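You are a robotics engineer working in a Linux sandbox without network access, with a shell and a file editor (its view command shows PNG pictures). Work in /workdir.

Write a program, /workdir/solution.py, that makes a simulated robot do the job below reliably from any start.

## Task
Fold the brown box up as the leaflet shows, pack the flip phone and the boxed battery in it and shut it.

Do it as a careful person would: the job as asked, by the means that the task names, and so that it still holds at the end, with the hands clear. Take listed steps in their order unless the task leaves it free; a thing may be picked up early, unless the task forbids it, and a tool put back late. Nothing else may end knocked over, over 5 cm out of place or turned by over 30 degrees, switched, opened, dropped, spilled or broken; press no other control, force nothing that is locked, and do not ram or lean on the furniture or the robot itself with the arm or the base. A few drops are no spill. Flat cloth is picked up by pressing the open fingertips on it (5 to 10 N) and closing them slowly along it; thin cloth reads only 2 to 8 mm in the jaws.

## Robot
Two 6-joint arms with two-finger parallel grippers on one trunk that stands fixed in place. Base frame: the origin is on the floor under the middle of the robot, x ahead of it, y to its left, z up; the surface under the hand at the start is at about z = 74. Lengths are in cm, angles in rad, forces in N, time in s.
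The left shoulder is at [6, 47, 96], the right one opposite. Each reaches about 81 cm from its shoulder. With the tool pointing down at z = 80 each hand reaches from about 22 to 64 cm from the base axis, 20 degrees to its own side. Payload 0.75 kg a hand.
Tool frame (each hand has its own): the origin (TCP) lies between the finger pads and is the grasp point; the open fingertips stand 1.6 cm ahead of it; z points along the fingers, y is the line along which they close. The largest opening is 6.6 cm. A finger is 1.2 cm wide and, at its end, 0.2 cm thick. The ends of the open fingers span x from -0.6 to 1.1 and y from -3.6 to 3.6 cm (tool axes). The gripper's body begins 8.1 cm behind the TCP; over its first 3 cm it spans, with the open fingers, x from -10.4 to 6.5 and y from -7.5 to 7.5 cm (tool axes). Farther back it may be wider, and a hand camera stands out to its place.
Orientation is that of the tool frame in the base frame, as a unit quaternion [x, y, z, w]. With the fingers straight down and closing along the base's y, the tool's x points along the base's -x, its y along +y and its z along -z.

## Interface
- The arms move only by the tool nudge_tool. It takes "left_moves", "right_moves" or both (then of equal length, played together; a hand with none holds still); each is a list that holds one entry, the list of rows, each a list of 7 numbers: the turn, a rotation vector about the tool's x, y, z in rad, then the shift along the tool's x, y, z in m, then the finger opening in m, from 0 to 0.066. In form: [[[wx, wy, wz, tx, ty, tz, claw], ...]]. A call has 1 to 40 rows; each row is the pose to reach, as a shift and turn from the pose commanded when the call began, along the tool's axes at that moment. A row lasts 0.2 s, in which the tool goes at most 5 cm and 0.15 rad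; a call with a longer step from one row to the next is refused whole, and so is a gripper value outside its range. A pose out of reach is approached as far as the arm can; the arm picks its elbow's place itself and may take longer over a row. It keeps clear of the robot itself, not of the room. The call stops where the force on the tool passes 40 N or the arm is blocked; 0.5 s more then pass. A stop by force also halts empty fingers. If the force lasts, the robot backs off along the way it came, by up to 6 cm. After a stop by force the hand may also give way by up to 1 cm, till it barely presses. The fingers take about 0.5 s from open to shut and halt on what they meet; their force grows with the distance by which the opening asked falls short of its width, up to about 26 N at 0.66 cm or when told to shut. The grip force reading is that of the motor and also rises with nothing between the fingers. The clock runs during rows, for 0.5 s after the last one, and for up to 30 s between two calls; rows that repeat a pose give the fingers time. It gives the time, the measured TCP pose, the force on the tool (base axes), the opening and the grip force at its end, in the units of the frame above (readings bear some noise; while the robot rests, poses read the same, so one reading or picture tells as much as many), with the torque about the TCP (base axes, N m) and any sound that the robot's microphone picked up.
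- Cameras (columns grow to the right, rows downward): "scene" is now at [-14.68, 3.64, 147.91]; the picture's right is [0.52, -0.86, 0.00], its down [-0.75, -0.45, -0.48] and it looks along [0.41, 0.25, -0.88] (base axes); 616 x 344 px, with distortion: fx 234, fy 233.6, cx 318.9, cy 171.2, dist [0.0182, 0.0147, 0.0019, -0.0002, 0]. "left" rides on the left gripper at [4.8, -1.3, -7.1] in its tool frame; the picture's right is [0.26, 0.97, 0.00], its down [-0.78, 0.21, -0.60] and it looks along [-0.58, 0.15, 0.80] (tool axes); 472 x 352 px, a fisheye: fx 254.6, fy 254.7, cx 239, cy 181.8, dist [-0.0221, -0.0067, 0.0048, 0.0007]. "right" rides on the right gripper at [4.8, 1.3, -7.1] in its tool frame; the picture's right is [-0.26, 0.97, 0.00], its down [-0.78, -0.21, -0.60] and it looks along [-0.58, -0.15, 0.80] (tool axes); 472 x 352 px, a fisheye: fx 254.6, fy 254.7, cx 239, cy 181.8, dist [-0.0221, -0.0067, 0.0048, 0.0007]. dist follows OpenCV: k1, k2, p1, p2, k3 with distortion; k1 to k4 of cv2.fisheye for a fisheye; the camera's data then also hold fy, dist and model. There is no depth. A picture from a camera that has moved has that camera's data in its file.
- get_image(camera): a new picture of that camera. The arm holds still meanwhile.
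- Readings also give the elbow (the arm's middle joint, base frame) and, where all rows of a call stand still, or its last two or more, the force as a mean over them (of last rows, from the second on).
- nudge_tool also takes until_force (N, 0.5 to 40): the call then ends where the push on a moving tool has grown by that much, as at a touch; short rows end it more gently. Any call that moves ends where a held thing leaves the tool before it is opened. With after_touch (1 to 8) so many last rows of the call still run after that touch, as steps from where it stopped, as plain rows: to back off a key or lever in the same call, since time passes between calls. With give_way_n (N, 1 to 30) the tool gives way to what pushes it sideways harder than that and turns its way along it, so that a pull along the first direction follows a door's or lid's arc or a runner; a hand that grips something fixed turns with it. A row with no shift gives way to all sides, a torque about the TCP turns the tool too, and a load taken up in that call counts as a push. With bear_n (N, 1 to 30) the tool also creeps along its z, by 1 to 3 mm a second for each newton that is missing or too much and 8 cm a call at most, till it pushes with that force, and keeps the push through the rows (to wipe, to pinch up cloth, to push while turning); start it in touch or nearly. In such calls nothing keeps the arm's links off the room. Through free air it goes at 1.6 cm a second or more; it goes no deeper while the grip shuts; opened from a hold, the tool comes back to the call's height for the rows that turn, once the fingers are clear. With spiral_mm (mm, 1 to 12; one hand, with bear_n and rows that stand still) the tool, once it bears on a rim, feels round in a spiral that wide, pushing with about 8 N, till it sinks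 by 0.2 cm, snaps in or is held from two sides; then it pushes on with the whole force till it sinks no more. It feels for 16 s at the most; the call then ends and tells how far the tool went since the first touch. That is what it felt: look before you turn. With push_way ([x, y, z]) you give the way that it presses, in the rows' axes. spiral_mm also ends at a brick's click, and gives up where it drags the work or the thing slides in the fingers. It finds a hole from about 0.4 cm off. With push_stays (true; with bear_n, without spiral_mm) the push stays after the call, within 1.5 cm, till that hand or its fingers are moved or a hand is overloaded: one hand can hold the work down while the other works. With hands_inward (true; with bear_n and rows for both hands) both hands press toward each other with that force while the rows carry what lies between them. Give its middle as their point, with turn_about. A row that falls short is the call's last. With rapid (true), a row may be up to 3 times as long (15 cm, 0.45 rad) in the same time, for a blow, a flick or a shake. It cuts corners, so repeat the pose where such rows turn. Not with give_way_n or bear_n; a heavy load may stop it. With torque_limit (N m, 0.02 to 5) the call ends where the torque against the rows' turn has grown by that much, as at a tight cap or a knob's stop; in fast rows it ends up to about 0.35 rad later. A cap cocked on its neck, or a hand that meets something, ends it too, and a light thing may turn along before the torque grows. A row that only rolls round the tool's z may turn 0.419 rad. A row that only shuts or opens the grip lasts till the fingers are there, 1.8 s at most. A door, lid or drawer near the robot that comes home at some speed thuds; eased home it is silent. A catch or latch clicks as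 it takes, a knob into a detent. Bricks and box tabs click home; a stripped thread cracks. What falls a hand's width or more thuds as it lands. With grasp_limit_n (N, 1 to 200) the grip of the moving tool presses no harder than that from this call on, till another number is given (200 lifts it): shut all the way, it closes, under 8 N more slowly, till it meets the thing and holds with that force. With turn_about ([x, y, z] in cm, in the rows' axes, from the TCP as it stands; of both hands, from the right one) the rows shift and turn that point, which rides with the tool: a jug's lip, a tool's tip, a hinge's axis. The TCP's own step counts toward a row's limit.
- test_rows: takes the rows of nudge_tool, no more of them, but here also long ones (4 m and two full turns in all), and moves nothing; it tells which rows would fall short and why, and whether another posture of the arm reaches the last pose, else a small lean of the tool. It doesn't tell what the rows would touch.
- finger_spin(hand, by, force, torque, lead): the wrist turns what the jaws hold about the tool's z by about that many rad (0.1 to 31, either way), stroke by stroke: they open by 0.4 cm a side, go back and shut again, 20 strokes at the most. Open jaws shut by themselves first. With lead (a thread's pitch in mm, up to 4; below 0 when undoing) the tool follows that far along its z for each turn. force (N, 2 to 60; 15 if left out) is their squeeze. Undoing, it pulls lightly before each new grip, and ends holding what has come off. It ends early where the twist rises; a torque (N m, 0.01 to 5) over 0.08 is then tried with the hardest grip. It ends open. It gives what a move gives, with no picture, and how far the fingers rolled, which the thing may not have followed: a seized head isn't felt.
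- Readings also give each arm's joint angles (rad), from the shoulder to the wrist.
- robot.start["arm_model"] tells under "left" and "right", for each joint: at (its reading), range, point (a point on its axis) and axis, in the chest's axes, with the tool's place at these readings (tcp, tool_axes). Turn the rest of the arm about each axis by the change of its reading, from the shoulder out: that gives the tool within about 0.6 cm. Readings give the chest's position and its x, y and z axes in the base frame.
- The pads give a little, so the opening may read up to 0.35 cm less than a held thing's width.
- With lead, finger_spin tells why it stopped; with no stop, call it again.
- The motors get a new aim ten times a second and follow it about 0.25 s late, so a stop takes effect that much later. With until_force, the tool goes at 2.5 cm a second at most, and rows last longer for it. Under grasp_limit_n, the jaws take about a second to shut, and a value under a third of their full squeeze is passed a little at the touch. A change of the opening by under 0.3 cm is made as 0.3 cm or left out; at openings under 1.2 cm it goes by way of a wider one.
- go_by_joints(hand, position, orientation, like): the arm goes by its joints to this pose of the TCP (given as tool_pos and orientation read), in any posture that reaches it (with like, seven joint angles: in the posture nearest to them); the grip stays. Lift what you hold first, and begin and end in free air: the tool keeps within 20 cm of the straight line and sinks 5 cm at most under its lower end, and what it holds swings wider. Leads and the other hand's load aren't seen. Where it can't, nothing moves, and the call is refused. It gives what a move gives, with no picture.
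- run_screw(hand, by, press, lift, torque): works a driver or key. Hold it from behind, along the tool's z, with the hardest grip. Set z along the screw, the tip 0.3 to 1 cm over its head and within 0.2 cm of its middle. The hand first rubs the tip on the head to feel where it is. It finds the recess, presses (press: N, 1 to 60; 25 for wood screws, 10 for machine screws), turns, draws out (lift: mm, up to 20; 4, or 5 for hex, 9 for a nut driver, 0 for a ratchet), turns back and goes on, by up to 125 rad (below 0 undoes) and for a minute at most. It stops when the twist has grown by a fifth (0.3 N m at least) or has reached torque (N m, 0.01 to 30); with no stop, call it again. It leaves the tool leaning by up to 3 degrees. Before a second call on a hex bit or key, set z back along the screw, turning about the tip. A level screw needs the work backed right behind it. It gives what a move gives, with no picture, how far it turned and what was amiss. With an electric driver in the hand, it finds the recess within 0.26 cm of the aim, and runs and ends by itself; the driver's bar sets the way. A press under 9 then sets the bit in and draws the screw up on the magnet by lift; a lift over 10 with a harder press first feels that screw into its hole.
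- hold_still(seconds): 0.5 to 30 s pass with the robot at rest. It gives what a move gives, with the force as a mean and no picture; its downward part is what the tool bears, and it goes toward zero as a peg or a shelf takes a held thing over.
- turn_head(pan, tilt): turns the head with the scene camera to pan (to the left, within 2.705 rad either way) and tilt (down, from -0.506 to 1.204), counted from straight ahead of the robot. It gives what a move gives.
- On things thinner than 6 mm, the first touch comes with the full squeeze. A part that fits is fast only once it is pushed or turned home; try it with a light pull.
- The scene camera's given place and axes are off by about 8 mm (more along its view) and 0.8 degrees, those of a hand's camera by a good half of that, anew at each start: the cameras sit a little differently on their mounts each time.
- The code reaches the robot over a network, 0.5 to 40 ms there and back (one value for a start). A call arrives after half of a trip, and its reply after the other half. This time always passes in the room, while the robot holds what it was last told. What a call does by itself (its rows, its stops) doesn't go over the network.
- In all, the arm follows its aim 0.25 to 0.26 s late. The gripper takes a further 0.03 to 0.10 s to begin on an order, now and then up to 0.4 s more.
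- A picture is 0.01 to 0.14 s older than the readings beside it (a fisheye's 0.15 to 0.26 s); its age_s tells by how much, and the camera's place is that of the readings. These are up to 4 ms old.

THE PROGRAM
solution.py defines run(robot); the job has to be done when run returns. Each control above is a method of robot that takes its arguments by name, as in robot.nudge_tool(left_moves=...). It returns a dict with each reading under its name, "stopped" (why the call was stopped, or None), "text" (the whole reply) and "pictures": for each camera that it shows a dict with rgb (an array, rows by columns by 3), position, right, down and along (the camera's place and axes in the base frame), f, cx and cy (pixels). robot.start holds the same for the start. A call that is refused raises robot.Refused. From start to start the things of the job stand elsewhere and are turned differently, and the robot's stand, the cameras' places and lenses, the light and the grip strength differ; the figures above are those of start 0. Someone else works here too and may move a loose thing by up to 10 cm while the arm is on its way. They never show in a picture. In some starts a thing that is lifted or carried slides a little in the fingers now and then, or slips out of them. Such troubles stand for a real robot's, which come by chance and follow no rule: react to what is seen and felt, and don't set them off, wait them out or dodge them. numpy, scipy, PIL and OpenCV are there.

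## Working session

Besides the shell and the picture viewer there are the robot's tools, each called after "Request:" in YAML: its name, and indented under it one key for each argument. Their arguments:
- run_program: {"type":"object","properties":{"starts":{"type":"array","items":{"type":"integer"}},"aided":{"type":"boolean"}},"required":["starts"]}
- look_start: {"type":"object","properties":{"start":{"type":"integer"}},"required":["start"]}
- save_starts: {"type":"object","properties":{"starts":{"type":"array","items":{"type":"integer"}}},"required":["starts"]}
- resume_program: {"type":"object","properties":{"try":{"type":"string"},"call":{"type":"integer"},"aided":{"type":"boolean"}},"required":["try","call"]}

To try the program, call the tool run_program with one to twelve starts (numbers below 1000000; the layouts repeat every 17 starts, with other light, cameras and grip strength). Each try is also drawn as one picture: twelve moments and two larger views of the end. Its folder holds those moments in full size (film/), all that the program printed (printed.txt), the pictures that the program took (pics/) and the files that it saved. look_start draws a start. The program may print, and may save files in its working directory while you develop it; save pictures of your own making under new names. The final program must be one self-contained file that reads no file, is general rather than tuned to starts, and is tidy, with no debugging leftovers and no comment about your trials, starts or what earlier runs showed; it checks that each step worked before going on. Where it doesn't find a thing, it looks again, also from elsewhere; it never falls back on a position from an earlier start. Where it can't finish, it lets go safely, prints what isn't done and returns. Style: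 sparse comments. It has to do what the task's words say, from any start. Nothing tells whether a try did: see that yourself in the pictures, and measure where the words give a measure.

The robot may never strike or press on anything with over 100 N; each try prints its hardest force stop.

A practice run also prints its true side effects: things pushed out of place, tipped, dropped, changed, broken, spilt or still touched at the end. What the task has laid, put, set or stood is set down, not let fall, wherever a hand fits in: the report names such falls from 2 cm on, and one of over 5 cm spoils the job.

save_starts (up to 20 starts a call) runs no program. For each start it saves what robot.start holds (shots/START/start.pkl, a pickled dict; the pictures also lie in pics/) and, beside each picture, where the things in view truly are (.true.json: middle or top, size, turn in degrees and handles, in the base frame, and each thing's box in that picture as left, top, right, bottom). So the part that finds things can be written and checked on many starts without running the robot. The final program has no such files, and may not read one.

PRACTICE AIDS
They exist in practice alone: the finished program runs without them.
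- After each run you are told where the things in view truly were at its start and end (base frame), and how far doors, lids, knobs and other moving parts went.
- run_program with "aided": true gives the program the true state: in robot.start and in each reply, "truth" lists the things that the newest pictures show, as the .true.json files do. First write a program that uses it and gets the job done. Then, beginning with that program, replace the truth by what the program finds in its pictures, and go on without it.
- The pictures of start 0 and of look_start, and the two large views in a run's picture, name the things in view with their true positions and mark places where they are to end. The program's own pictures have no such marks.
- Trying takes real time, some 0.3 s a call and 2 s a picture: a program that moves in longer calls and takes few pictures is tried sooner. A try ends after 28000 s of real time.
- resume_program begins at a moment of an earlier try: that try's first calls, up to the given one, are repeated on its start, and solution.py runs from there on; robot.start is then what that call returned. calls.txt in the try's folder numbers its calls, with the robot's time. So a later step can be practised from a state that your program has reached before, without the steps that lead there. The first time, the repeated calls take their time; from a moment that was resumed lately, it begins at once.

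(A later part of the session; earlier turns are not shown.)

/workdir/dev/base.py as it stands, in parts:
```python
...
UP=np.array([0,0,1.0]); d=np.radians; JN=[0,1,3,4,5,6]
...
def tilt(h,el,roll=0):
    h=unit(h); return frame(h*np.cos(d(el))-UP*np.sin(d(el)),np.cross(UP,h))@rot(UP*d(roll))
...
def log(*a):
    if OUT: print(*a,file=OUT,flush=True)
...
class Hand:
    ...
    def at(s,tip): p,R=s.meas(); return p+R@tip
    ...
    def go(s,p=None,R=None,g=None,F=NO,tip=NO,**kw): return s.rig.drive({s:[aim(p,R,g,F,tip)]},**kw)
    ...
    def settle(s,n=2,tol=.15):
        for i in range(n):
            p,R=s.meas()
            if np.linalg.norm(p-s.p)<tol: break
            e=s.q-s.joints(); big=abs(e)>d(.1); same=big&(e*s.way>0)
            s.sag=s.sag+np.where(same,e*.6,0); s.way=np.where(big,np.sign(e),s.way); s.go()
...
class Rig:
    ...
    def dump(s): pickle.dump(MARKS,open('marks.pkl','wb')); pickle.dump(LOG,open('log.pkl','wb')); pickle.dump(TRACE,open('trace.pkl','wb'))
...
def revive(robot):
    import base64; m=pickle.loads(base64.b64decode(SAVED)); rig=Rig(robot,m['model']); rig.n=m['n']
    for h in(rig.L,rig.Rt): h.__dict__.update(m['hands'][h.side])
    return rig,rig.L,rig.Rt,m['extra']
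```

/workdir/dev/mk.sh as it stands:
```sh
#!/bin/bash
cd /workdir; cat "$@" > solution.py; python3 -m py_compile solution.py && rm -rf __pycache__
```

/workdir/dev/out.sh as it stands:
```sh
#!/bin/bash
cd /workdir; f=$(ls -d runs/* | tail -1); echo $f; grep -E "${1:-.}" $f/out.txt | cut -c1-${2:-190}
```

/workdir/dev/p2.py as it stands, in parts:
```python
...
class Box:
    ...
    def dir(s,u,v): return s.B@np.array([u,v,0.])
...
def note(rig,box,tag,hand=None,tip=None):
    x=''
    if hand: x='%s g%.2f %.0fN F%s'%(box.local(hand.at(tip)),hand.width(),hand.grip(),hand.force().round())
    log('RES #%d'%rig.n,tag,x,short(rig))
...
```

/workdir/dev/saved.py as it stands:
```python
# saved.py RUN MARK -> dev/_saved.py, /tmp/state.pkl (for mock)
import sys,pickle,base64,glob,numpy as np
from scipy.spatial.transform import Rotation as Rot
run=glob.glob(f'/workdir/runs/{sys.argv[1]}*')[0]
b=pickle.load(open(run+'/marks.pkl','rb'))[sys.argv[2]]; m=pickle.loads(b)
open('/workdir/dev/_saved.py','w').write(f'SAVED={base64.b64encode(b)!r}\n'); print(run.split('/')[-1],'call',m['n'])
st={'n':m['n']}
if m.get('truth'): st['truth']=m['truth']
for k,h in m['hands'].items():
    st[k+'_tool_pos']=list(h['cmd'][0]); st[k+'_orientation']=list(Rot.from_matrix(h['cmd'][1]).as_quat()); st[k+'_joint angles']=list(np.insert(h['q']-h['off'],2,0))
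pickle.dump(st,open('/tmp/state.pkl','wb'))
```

```bash
cd /workdir && cat > dev/e18.py <<'E'
def run(robot):
    rig,L,hand,ex=revive(robot); box=Box(rig,ex['ang'])
    U=box.dir(1,0); R=tilt(U,90,0)
    try:
      for u in (-4.75,-5.0):
        p=box.at(u,0,4.75); hand.go(p+UP*1.5,R,6.6,tip=SHUT); hand.settle(); hand.go(p,R,6.6,tip=SHUT,v=.5,touch=True); note(rig,box,'top',hand,SHUT)
        for F in (10,20,30):
            hand.go(p,R,6.6,-UP*F,SHUT,hold=2); note(rig,box,'F%d'%F,hand,SHUT); log('RES',[t['now'] for t in rig.last['truth'] if t['name'][10:] in('wall top','inner wall','front wall')])
        hand.go(p+UP*.5,R,6.6,tip=SHUT,touch=True); hand.go(p+UP*2,R,6.6,tip=SHUT); note(rig,box,'off')
      log('RES',[t for t in rig.last['truth'] if 'inner' in t['name'] or 'top' in t['name'] or 'front wall' in t['name']])
    finally: rig.dump()
E
python3 dev/saved.py 029 rolled; dev/mk.sh dev/base.py dev/_saved.py dev/p2.py dev/e18.py; python3 dev/mock.py 2 /tmp/state.pkl
```

```text
029_start2 call 219
mock ok
```

Request:
resume_program:
  try: "029_start2"
  call: 219
  aided: true

```text
start 2: the program ran to its end; ended at 428 s after 17 calls; force stops 0; side effects: none; picture: runs/030_start2/film.png
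truly, at the start (base frame, cm): brown box middle [34.9, 9.5, 74.1], turned -78.0 degrees; flip phone middle [29.2, 36.7, 74.9], turned -63.0 degrees; brown box inside top [35.1, 9.5, 74.3], turned -78.0 degrees; boxed battery middle [47.9, -9.3, 74.8], turned 177.0 degrees; brown box right side middle [37.3, -1.6, 74.1], turned to 0.0 degrees (shut 90.0, open 0.0); brown box right front ear middle [29.5, -3.3, 74.1], turned to -0.0 degrees (shut 90.0, open 0.0); brown box right back ear middle [44.9, 0.1, 74.1], turned to 0.0 degrees (shut 90.0, open 0.0); brown box front wall middle [27.2, 7.8, 74.1], turned to -0.0 degrees (shut 90.0, open 0.0); brown box wall top middle [24.8, 7.3, 74.1], turned to -0.0 degrees (shut 90.0, open 0.0); brown box left lid wing middle [47.7, 22.8, 74.1], turned to 0.0 degrees (shut 90.0, open 0.0); brown box inner wall middle [22.4, 6.7, 74.1], turned to -0.0 degrees (shut 90.0, open 0.0); brown box left back ear middle [40.1, 22.2, 74.1], turned to 0.0 degrees (shut 90.0, open 0.0); brown box back wall middle [42.5, 11.1, 74.1], turned to -0.0 degrees (shut 90.0, open 0.0); brown box right lid wing middle [52.1, 2.7, 74.1], turned to 0.0 degrees (shut 90.0, open 0.0); brown box left side middle [32.5, 20.5, 74.1], turned to 0.0 degrees (shut 90.0, open 0.0); brown box lid middle [49.7, 12.7, 74.1], turned to -0.0 degrees (shut 90.0, open 0.0)
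truly, at the end (base frame, cm): brown box middle [38.2, 3.6, 74.2], turned -3.0 degrees; flip phone middle [27.8, 38.0, 74.9], turned -68.0 degrees; brown box inside top [38.2, 3.7, 74.3], turned -3.0 degrees; boxed battery middle [50.7, -13.1, 74.8], turned -180.0 degrees; brown box wall top middle [37.9, -1.8, 78.6], turned to 70.4 degrees (shut 90.0, open 0.0); brown box inner wall middle [37.9, -1.4, 76.6], turned to 107.0 degrees (shut 90.0, open 0.0); brown box front wall middle [37.9, -2.1, 76.3], turned to 89.6 degrees (shut 90.0, open 0.0); brown box lid middle [38.9, 18.7, 74.2], turned to -0.1 degrees (shut 90.0, open 0.0); brown box back wall middle [38.6, 11.4, 74.2], turned to -0.1 degrees (shut 90.0, open 0.0); brown box right side middle [47.4, 3.1, 76.3], turned to 88.2 degrees (shut 90.0, open 0.0); brown box left side middle [29.0, 4.0, 76.3], turned to 88.2 degrees (shut 90.0, open 0.0); brown box left back ear middle [31.7, 9.2, 76.4], turned to 89.4 degrees (shut 90.0, open 0.0); brown box right back ear middle [45.2, 8.5, 76.4], turned to 90.9 degrees (shut 90.0, open 0.0); brown box lid flap middle [39.3, 25.5, 74.2], turned to -0.0 degrees (shut 90.0, open 0.0); brown box left lid wing middle [28.7, 19.4, 74.2], turned to 0.2 degrees (shut 90.0, open 0.0); brown box right lid wing middle [49.2, 18.4, 74.2], turned to 0.1 degrees (shut 90.0, open 0.0)
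truly, parts that move: brown box right side turns from 90 (shut) to 0 (open) degrees: 0 at the start, 0 to 89.2 on the way, 88.2 at the end; brown box right front ear turns from 90 (shut) to 0 (open) degrees: -0 at the start, -0 to -0 on the way, -0 at the end; brown box right back ear turns from 90 (shut) to 0 (open) degrees: 0 at the start, 0 to 91.1 on the way, 90.9 at the end; brown box front wall turns from 90 (shut) to 0 (open) degrees: -0 at the start, -0 to 90.4 on the way, 89.6 at the end; brown box wall top turns from 90 (shut) to 0 (open) degrees: -0 at the start, -0 to 88.9 on the way, 70.4 at the end; brown box left lid wing turns from 90 (shut) to 0 (open) degrees: 0 at the start, 0 to 0.2 on the way, 0.2 at the end; brown box inner wall turns from 90 (shut) to 0 (open) degrees: -0 at the start, -0 to 109 on the way, 107 at the end; brown box left back ear turns from 90 (shut) to 0 (open) degrees: 0 at the start, 0 to 89.6 on the way, 89.4 at the end
```

```bash
cd /workdir && dev/out.sh 'RES|!' 1500
```

```text
runs/030_start2
RES #223 top [-4.65  0.06  5.11] g6.32 0N F[1. 2. 3.] [38.1 3.7 74.10 y88 t0] wt=70 iw=108 fw=90 ls=88 rs=88 lbe=89 rbe=91
RES #224 F10 [-4.75  0.22  4.66] g6.56 0N F[ 2.  4. 13.] [38.2 3.7 74.10 y88 t0] wt=70 iw=108 fw=90 ls=88 rs=88 lbe=89 rbe=91
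RES [70.2, 107.9, 89.7]
RES #225 F20 [-4.77  0.22  4.66] g6.56 0N F[-2. -4. 21.] [38.2 3.7 74.10 y88 t0] wt=70 iw=108 fw=90 ls=88 rs=88 lbe=89 rbe=91
RES [70.4, 107.6, 89.6]
RES #226 F30 [-4.76  0.21  4.65] g6.56 0N F[ 3.  5. 32.] [38.2 3.8 74.10 y88 t0] wt=71 iw=107 fw=90 ls=88 rs=88 lbe=89 rbe=91
RES [70.7, 107.2, 89.6]
RES #228 off  [38.2 3.7 74.20 y88 t0] wt=70 iw=108 fw=90 ls=88 rs=88 lbe=89 rbe=91
RES #231 top [-4.89 -0.25  5.23] g6.60 0N F[2. 1. 3.] [38.2 3.7 74.20 y88 t0] wt=70 iw=108 fw=90 rs=88 ls=88 lbe=89 rbe=91
RES #232 F10 [-5.11 -0.12  4.65] g6.60 0N F[ 4.  7. 11.] [38.2 3.7 74.20 y88 t0] wt=70 iw=107 fw=90 ls=88 rs=88 lbe=89 rbe=91
RES [70.3, 107.4, 89.6]
RES #233 F20 [-5.11 -0.12  4.65] g6.60 0N F[ 5.  5. 18.] [38.2 3.7 74.20 y88 t0] wt=71 iw=107 fw=90 ls=88 rs=88 lbe=89 rbe=91
RES [70.6, 107.0, 89.6]
RES #234 F30 [-5.11 -0.13  4.64] g6.60 0N F[ 3.  6. 30.] [38.2 3.7 74.10 y88 t0] wt=71 iw=107 fw=90 ls=88 rs=88 lbe=89 rbe=91
RES [70.9, 106.7, 89.6]
RES #236 off  [38.2 3.6 74.20 y87 t0] wt=70 iw=107 fw=90 rs=88 ls=88 lbe=89 rbe=91
RES [{'name': 'brown box wall top', 'centre': [37.9, -1.8, 78.6], 'moves': 'turns', 'axis': [-1.0, 0.05, 0.0], 'pivot': [37.9, -2.1, 78.4], 'now': 70.4, 'shut_open': [90.0, 0.0]}, {'name': 'brown box inner wall', 'centre': [37.9, -1.4, 76.6], 'handles': [[37.9, -1.3, 75.3]], 'moves': 'turns', 'axis': [-1.0, 0.05, 0.0], 'pivot': [37.9, -1.5, 78.7], 'now': 107.0, 'shut_open': [90.0, 0.0]}, {'name': 'brown box front wall', 'centre': [37.9, -2.1, 76.3], 'moves': 'turns', 'axis': [-1.0, 0.05, 0.0], 'pivot': [37.9, -2.1, 74.1], 'now': 89.6, 'shut_open': [90.0, 0.0]}]
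```

```bash
cd /workdir; ls dev; wc -l dev/*.py
```

```text
_saved.py
base.py
base_old.py
cal2.pkl
cam.py
e10.py
e11.py
e12.py
e13.py
e14.py
e15.py
e16.py
e17.py
e18.py
e2.py
e3.py
e4.py
e5.py
e6.py
e7.py
e8.py
e9.py
fit1.py
fit2.py
fit3.py
flat.py
fr.py
fr2.py
g1.py
g2.py
g3.py
g4.py
geo0.pkl
geo0.py
kin.py
mk.sh
mock.py
off.py
out.sh
p1.py
p2.py
saved.py
sheet.py
x2.py
    1 dev/_saved.py
  161 dev/base.py
  132 dev/base_old.py
   31 dev/cam.py
   15 dev/e10.py
   22 dev/e11.py
   29 dev/e12.py
    8 dev/e13.py
   11 dev/e14.py
    7 dev/e15.py
    5 dev/e16.py
   12 dev/e17.py
   11 dev/e18.py
   23 dev/e2.py
   28 dev/e3.py
   24 dev/e4.py
   24 dev/e5.py
   17 dev/e6.py
   18 dev/e7.py
   25 dev/e8.py
   10 dev/e9.py
   28 dev/fit1.py
   16 dev/fit2.py
   37 dev/fit3.py
   44 dev/flat.py
   14 dev/fr.py
   16 dev/fr2.py
   19 dev/g1.py
   12 dev/g2.py
    8 dev/g3.py
   49 dev/g4.py
   81 dev/geo0.py
   33 dev/kin.py
   44 dev/mock.py
    3 dev/off.py
   53 dev/p1.py
  161 dev/p2.py
   11 dev/saved.py
   16 dev/sheet.py
    9 dev/x2.py
 1268 total
```

```bash
cd /workdir; cat dev/base.py
```

```text
import numpy as np, cv2, json, pickle, re
from scipy.spatial.transform import Rotation as Rot
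np.set_printoptions(precision=2,suppress=True,linewidth=200)
UP=np.array([0,0,1.0]); d=np.radians; JN=[0,1,3,4,5,6]
def unit(v): v=np.array(v,float); return v/np.linalg.norm(v)
def frame(z,y):
    z=unit(z); y=np.array(y,float); y=unit(y-z*(y@z)); return np.column_stack([np.cross(y,z),y,z])
def rot(w):
    a=np.sqrt(w[0]*w[0]+w[1]*w[1]+w[2]*w[2])
    if a<1e-12: return np.eye(3)
    K=np.array([[0,-w[2],w[1]],[w[2],0,-w[0]],[-w[1],w[0],0]])/a
    return np.eye(3)+np.sin(a)*K+(1-np.cos(a))*K@K
def logr(R): return cv2.Rodrigues(R)[0].ravel() if np.trace(R)<2.9 else np.array([R[2,1]-R[1,2],R[0,2]-R[2,0],R[1,0]-R[0,1]])/2*(1+(3-np.trace(R))/6)
def ortho(R): u,_,vt=np.linalg.svd(R); return u@vt
def hd(az): return np.array([np.cos(d(az)),np.sin(d(az)),0])
def tilt(h,el,roll=0):
    h=unit(h); return frame(h*np.cos(d(el))-UP*np.sin(d(el)),np.cross(UP,h))@rot(UP*d(roll))
class Chain:
    def __init__(s,start,side):
        m=start['arm_model'][side]; c=np.array(start['chest position'])
        s.at=np.array(m['at'])[JN]; s.rng=np.array(m['range'])[JN]; s.pt=np.array(m['point'])[JN]+c
        s.ax=np.array([unit(m['axis'][j]) for j in JN]); s.tcp=np.array(m['tcp'])+c; s.R=ortho(np.array(m['tool_axes']).T)
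    def fk(s,q):
        R=np.eye(3); t=np.zeros(3); P=np.empty((6,3)); A=np.empty((6,3))
        for i in range(6):
            P[i]=R@s.pt[i]+t; A[i]=R@s.ax[i]; r=rot(A[i]*(q[i]-s.at[i])); R=r@R; t=r@(t-P[i])+P[i]
        return R@s.tcp+t,R@s.R,P,A
    def jac(s,q,at=None):
        p,R,P,A=s.fk(q); return np.vstack([np.cross(A,(p if at is None else at)-P).T,A.T])
    def ik(s,p,R,q,n=60):
        for it in range(n):
            pp,RR,P,A=s.fk(q); e=np.r_[p-pp,20*logr(R@RR.T)]
            if np.linalg.norm(e)<2e-3: break
            J=np.vstack([np.cross(A,pp-P).T,20*A.T]); dq=np.linalg.solve(J.T@J+np.eye(6)*.3,J.T@e)
            q=np.clip(q+dq*min(1,0.3/np.abs(dq).max()),s.rng[:,0]+.03,s.rng[:,1]-.03)
        return q,np.linalg.norm(e)
    def solve(s,p,R,near):
        best=None
        for q4,q5,q6 in [near[3:],(0,1,0),(0,1,2),(0,1,-2),(1,.7,-2),(-1,.7,2)]:
            q,e=s.ik(p,R,np.r_[near[:3],q4,q5,q6])
            if e<.02:
                c=np.abs(q-near).sum()+3*(abs(q[3])>1.9)
                if best is None or c<best[0]: best=(c,q)
        return None if best is None else best[1]
MARKS={}; LOG=[]; TRACE=[]; OUT=open('out.txt','w') if __name__!='offline' else None
def log(*a):
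    if OUT: print(*a,file=OUT,flush=True)
class Unreachable(Exception): pass
STIFF=np.array([43,265,227,10,37,10.4])*100; FRIC=d(np.array([.25,.56,.52,.13,.15,.25])); NO=np.zeros(3)
class Hand:
    """Aims are true poses of a point of the tool; the command lies beyond them by sag, friction and the wanted push."""
    def __init__(s,rig,side):
        s.rig=rig; s.side=side; s.chain=Chain(rig.model,side); s.off=np.zeros(6); s.sag=np.zeros(6); s.sync(); s.g=min(6.6,max(0,s.width()))
    def width(s): return s.rig.last[s.side+'_gripper_width']
    def grip(s): return s.rig.last[s.side+'_gripper_force']
    def read(s):
        r=s.rig.last; return np.array(r[s.side+'_tool_pos']),Rot.from_quat(r[s.side+'_orientation']).as_matrix()
    def joints(s): return s.chain.ik(*s.read(),np.array(s.rig.last[s.side+'_joint angles'])[JN],3)[0]+s.off
    def meas(s): return s.chain.fk(s.joints())[:2]
    def at(s,tip): p,R=s.meas(); return p+R@tip
    def sync(s): s.cmd=s.read(); s.q=s.joints(); s.p,s.R=s.meas(); s.way=np.zeros(6); s.F=NO; s.load=np.zeros(6); s.tip=NO
    def set_off(s,off): s.q=s.q-s.off+off; s.off=off; s.p,s.R=s.chain.fk(s.q)[:2]
    def force(s): return np.array(s.rig.last[s.side+'_contact_force'])
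    def go(s,p=None,R=None,g=None,F=NO,tip=NO,**kw): return s.rig.drive({s:[aim(p,R,g,F,tip)]},**kw)
    def path(s,pts,**kw): return s.rig.drive({s:pts},**kw)
    def swing(s,q,g=None,**kw):
        n=int(np.abs(q-s.q).max()/.1)+1
        return s.path([aim(*s.chain.fk(s.q+(q-s.q)*i/n)[:2],g) for i in range(1,n+1)],v=4.0,w=.135,**kw)
    def settle(s,n=2,tol=.15):
        for i in range(n):
            p,R=s.meas()
            if np.linalg.norm(p-s.p)<tol: break
            e=s.q-s.joints(); big=abs(e)>d(.1); same=big&(e*s.way>0)
            s.sag=s.sag+np.where(same,e*.6,0); s.way=np.where(big,np.sign(e),s.way); s.go()
def aim(p=None,R=None,g=None,F=NO,tip=NO):
    return (p if p is None else np.array(p,float)-R@tip if R is not None else np.array(p,float),R,g,np.array(F,float),tip)
class Rig:
    def __init__(s,robot,model=None):
        s.robot=robot; s.last=robot.start; s.model=model or robot.start; s.L=Hand(s,'left'); s.Rt=Hand(s,'right'); s.n=0
    def drive(s,paths,v=3.0,w=0.12,hold=0,touch=False,carry=False,**kw):
        seq={h:[] for h in paths}; cur={h:(h.p,h.R,h.g,h.F,h.tip) for h in paths}; before={h:h.joints() for h in paths}
        for k in range(max(len(x) for x in paths.values())):
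            n=1; tgt={}
            for h,pts in paths.items():
                tgt[h]=t=tuple(c if x is None else x for x,c in zip(pts[min(k,len(pts)-1)],cur[h]))
                n=max(n,int(np.ceil(np.linalg.norm(t[0]-cur[h][0])/v-1e-6)),int(np.ceil(np.linalg.norm(logr(cur[h][1].T@t[1]))/w-1e-6)),int(np.linalg.norm(t[3]-cur[h][3])/8))
            for h in paths:
                (p0,R0,g0,F0,t0),(p1,R1,g1,F1,t1)=cur[h],tgt[h]; dw=logr(R0.T@R1)
                for f in np.arange(1,n+1)/n:
                    R=R0@rot(dw*f); tip=t0+(t1-t0)*f; g=g0+(g1-g0)*f
                    seq[h].append(((p0+R0@t0)*(1-f)+(p1+R1@t1)*f-R@tip,R,g if g>1.3 else g1 if g1<1.3 else 1.3,F0+(F1-F0)*f,tip))
                cur[h]=tgt[h]
        rows=[]; st={h:(h.q,h.load,h.way) for h in seq}; prev={h:h.cmd for h in seq}
        for i in range(len(next(iter(seq.values())))):
            row={}; n=1
            for h in seq:
                p,R,g,F,tip=seq[h][i]; q0,l0,way=st[h]; q,e=h.chain.ik(p,R,q0)
                if e>.15: raise Unreachable(f'{h.side} {p} {q} {e}')
                load=h.chain.jac(q,p+R@tip)[:3].T@F/STIFF
                way=np.clip(way+(q+load-q0-l0)/d(.12),-1,1); st[h]=(q,load,way)
                c=h.chain.fk(q-h.off+h.sag+FRIC*way+load)[:2]; row[h]=(c,seq[h][i],st[h])
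                n=max(n,int(np.linalg.norm(c[0]-prev[h][0])/4.9)+1,int(np.linalg.norm(logr(prev[h][1].T@c[1]))/.147)+1)
            for k in range(1,n+1):
                rows.append({h:((prev[h][0]+(r[0][0]-prev[h][0])*k/n,prev[h][1]@rot(logr(prev[h][1].T@r[0][1])*k/n)),r[1],r[2]) for h,r in row.items()})
            prev={h:row[h][0] for h in seq}
        rows+=[rows[-1]]*hold; touch=touch or any(x[3].any() for h in seq for x in seq[h][-1:])
        while rows:
            part=rows[:40]
            args={h.side+'_moves':[[[*map(float,logr(h.cmd[1].T@r[h][0][1])),*map(float,h.cmd[1].T@(r[h][0][0]-h.cmd[0])/100),float(r[h][1][2])/100] for r in part]] for h in seq}
            if hasattr(s.robot,'intent'): s.robot.intent=(s,{h.side:[r[h][2][0] for r in part] for h in seq})
            s.last=s.robot.nudge_tool(**args,**kw); s.n+=1; why=s.last['stopped'] or ''
            for h in seq: h.cmd,(h.p,h.R,h.g,h.F,h.tip),(h.q,h.load,h.way)=part[-1][h]
            extra=[l for l in s.last['text'].split('\n') if l.strip() and not l.startswith(('t:','left_','right_','chest','head pan','left joints','right joints','stops so far'))]
            if extra: log('   !',' | '.join(extra)[:250])
            rows=rows[40:]
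            if 'held thing left' in why and not carry:
                rows=part[max(int(re.search(r'row (\d+)',s.last['text'])[1])-2,0):]+rows
                for h in seq: h.cmd=h.read()
                rows.insert(0,{h:(((h.cmd[0]+r[0][0])/2,h.cmd[1]@rot(logr(h.cmd[1].T@r[0][1])/2)),r[1],r[2]) for h,r in rows[0].items()})
            elif why or 'out of reach' in s.last['text']:
                for h in seq: h.sync()
                touch=True; break
        for h in seq:
            m,Rm=h.meas(); t=cur[h]; q=h.joints()
            if not touch:
                moved=((q-before[h])*h.way>d(.2))&(abs(h.way)>.9); h.sag=np.clip(h.sag+np.where(moved,.5*(h.q-q),0),-.06,.06)
            TRACE.append(dict(side=h.side,p=h.p,R=h.R,q=h.q,sag=h.sag.copy(),off=h.off,read={k:v for k,v in s.last.items() if k not in('pictures','text','truth')}))
            log(f'#{s.n}',h.side[0],t[0].round(1),'err',m-t[0],np.degrees(logr(Rm@t[1].T)).round(1),'F',h.force(),'g',h.width(),h.grip(),s.last['stopped'] or '')
        return s.last
    def pic(s,cam,tag=''):
        r=s.robot.get_image(camera=cam); s.n+=1
        c=r['pictures'][cam]
        LOG.append(dict(cam=cam,tag=tag,pic=c,read={k:v for k,v in s.last.items() if k not in('pictures','text')},truth=r.get('truth')))
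        if 'truth' in r: s.last=dict(s.last,truth=r['truth'])
        return c
    def head(s,pan,tilt): s.last=s.robot.turn_head(pan=pan,tilt=tilt); s.n+=1
    def wait(s,t):
        s.last=s.robot.hold_still(seconds=t); s.n+=1
        extra=[l for l in s.last['text'].split('\n') if l.strip() and not l.startswith(('t:','left_','right_','chest','head pan','left joints','right joints','stops so far'))]
        if extra: log('   !',' | '.join(extra)[:250])
    def mark(s,name,**extra):
        log('MARK',name,s.n)
        MARKS[name]=pickle.dumps(dict(n=s.n,truth=s.last.get('truth'),model={k:s.model[k] for k in('arm_model','chest position')},hands={h.side:{k:v for k,v in h.__dict__.items() if k not in('rig','chain')} for h in(s.L,s.Rt)},extra=extra))
    def dump(s): pickle.dump(MARKS,open('marks.pkl','wb')); pickle.dump(LOG,open('log.pkl','wb')); pickle.dump(TRACE,open('trace.pkl','wb'))
    def truth(s,tag=''):
        T=s.last.get('truth') or []
        o=[]
        for t in T:
            if t['name']=='brown box': o.insert(0,f"BOX {t['centre']} {t['yaw']} t{t['tilt']}")
            elif 'now' in t and abs(t['now'])>0.5: o.append(f"{t['name'][10:]}={t['now']:.0f}")
        log('   T',tag,'; '.join(o))
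def true_box(T):
    t=[x for x in T if x['name']=='brown box'][0]; a=np.radians(t['yaw']+90)
    return np.array([*t['centre'][:2],74.0]),rot(UP*a)
def ang(rig,name):
    for t in rig.last['truth']:
        if t['name']=='brown box '+name: return t['now']
def revive(robot):
    import base64; m=pickle.loads(base64.b64decode(SAVED)); rig=Rig(robot,m['model']); rig.n=m['n']
    for h in(rig.L,rig.Rt): h.__dict__.update(m['hands'][h.side])
    return rig,rig.L,rig.Rt,m['extra']
```

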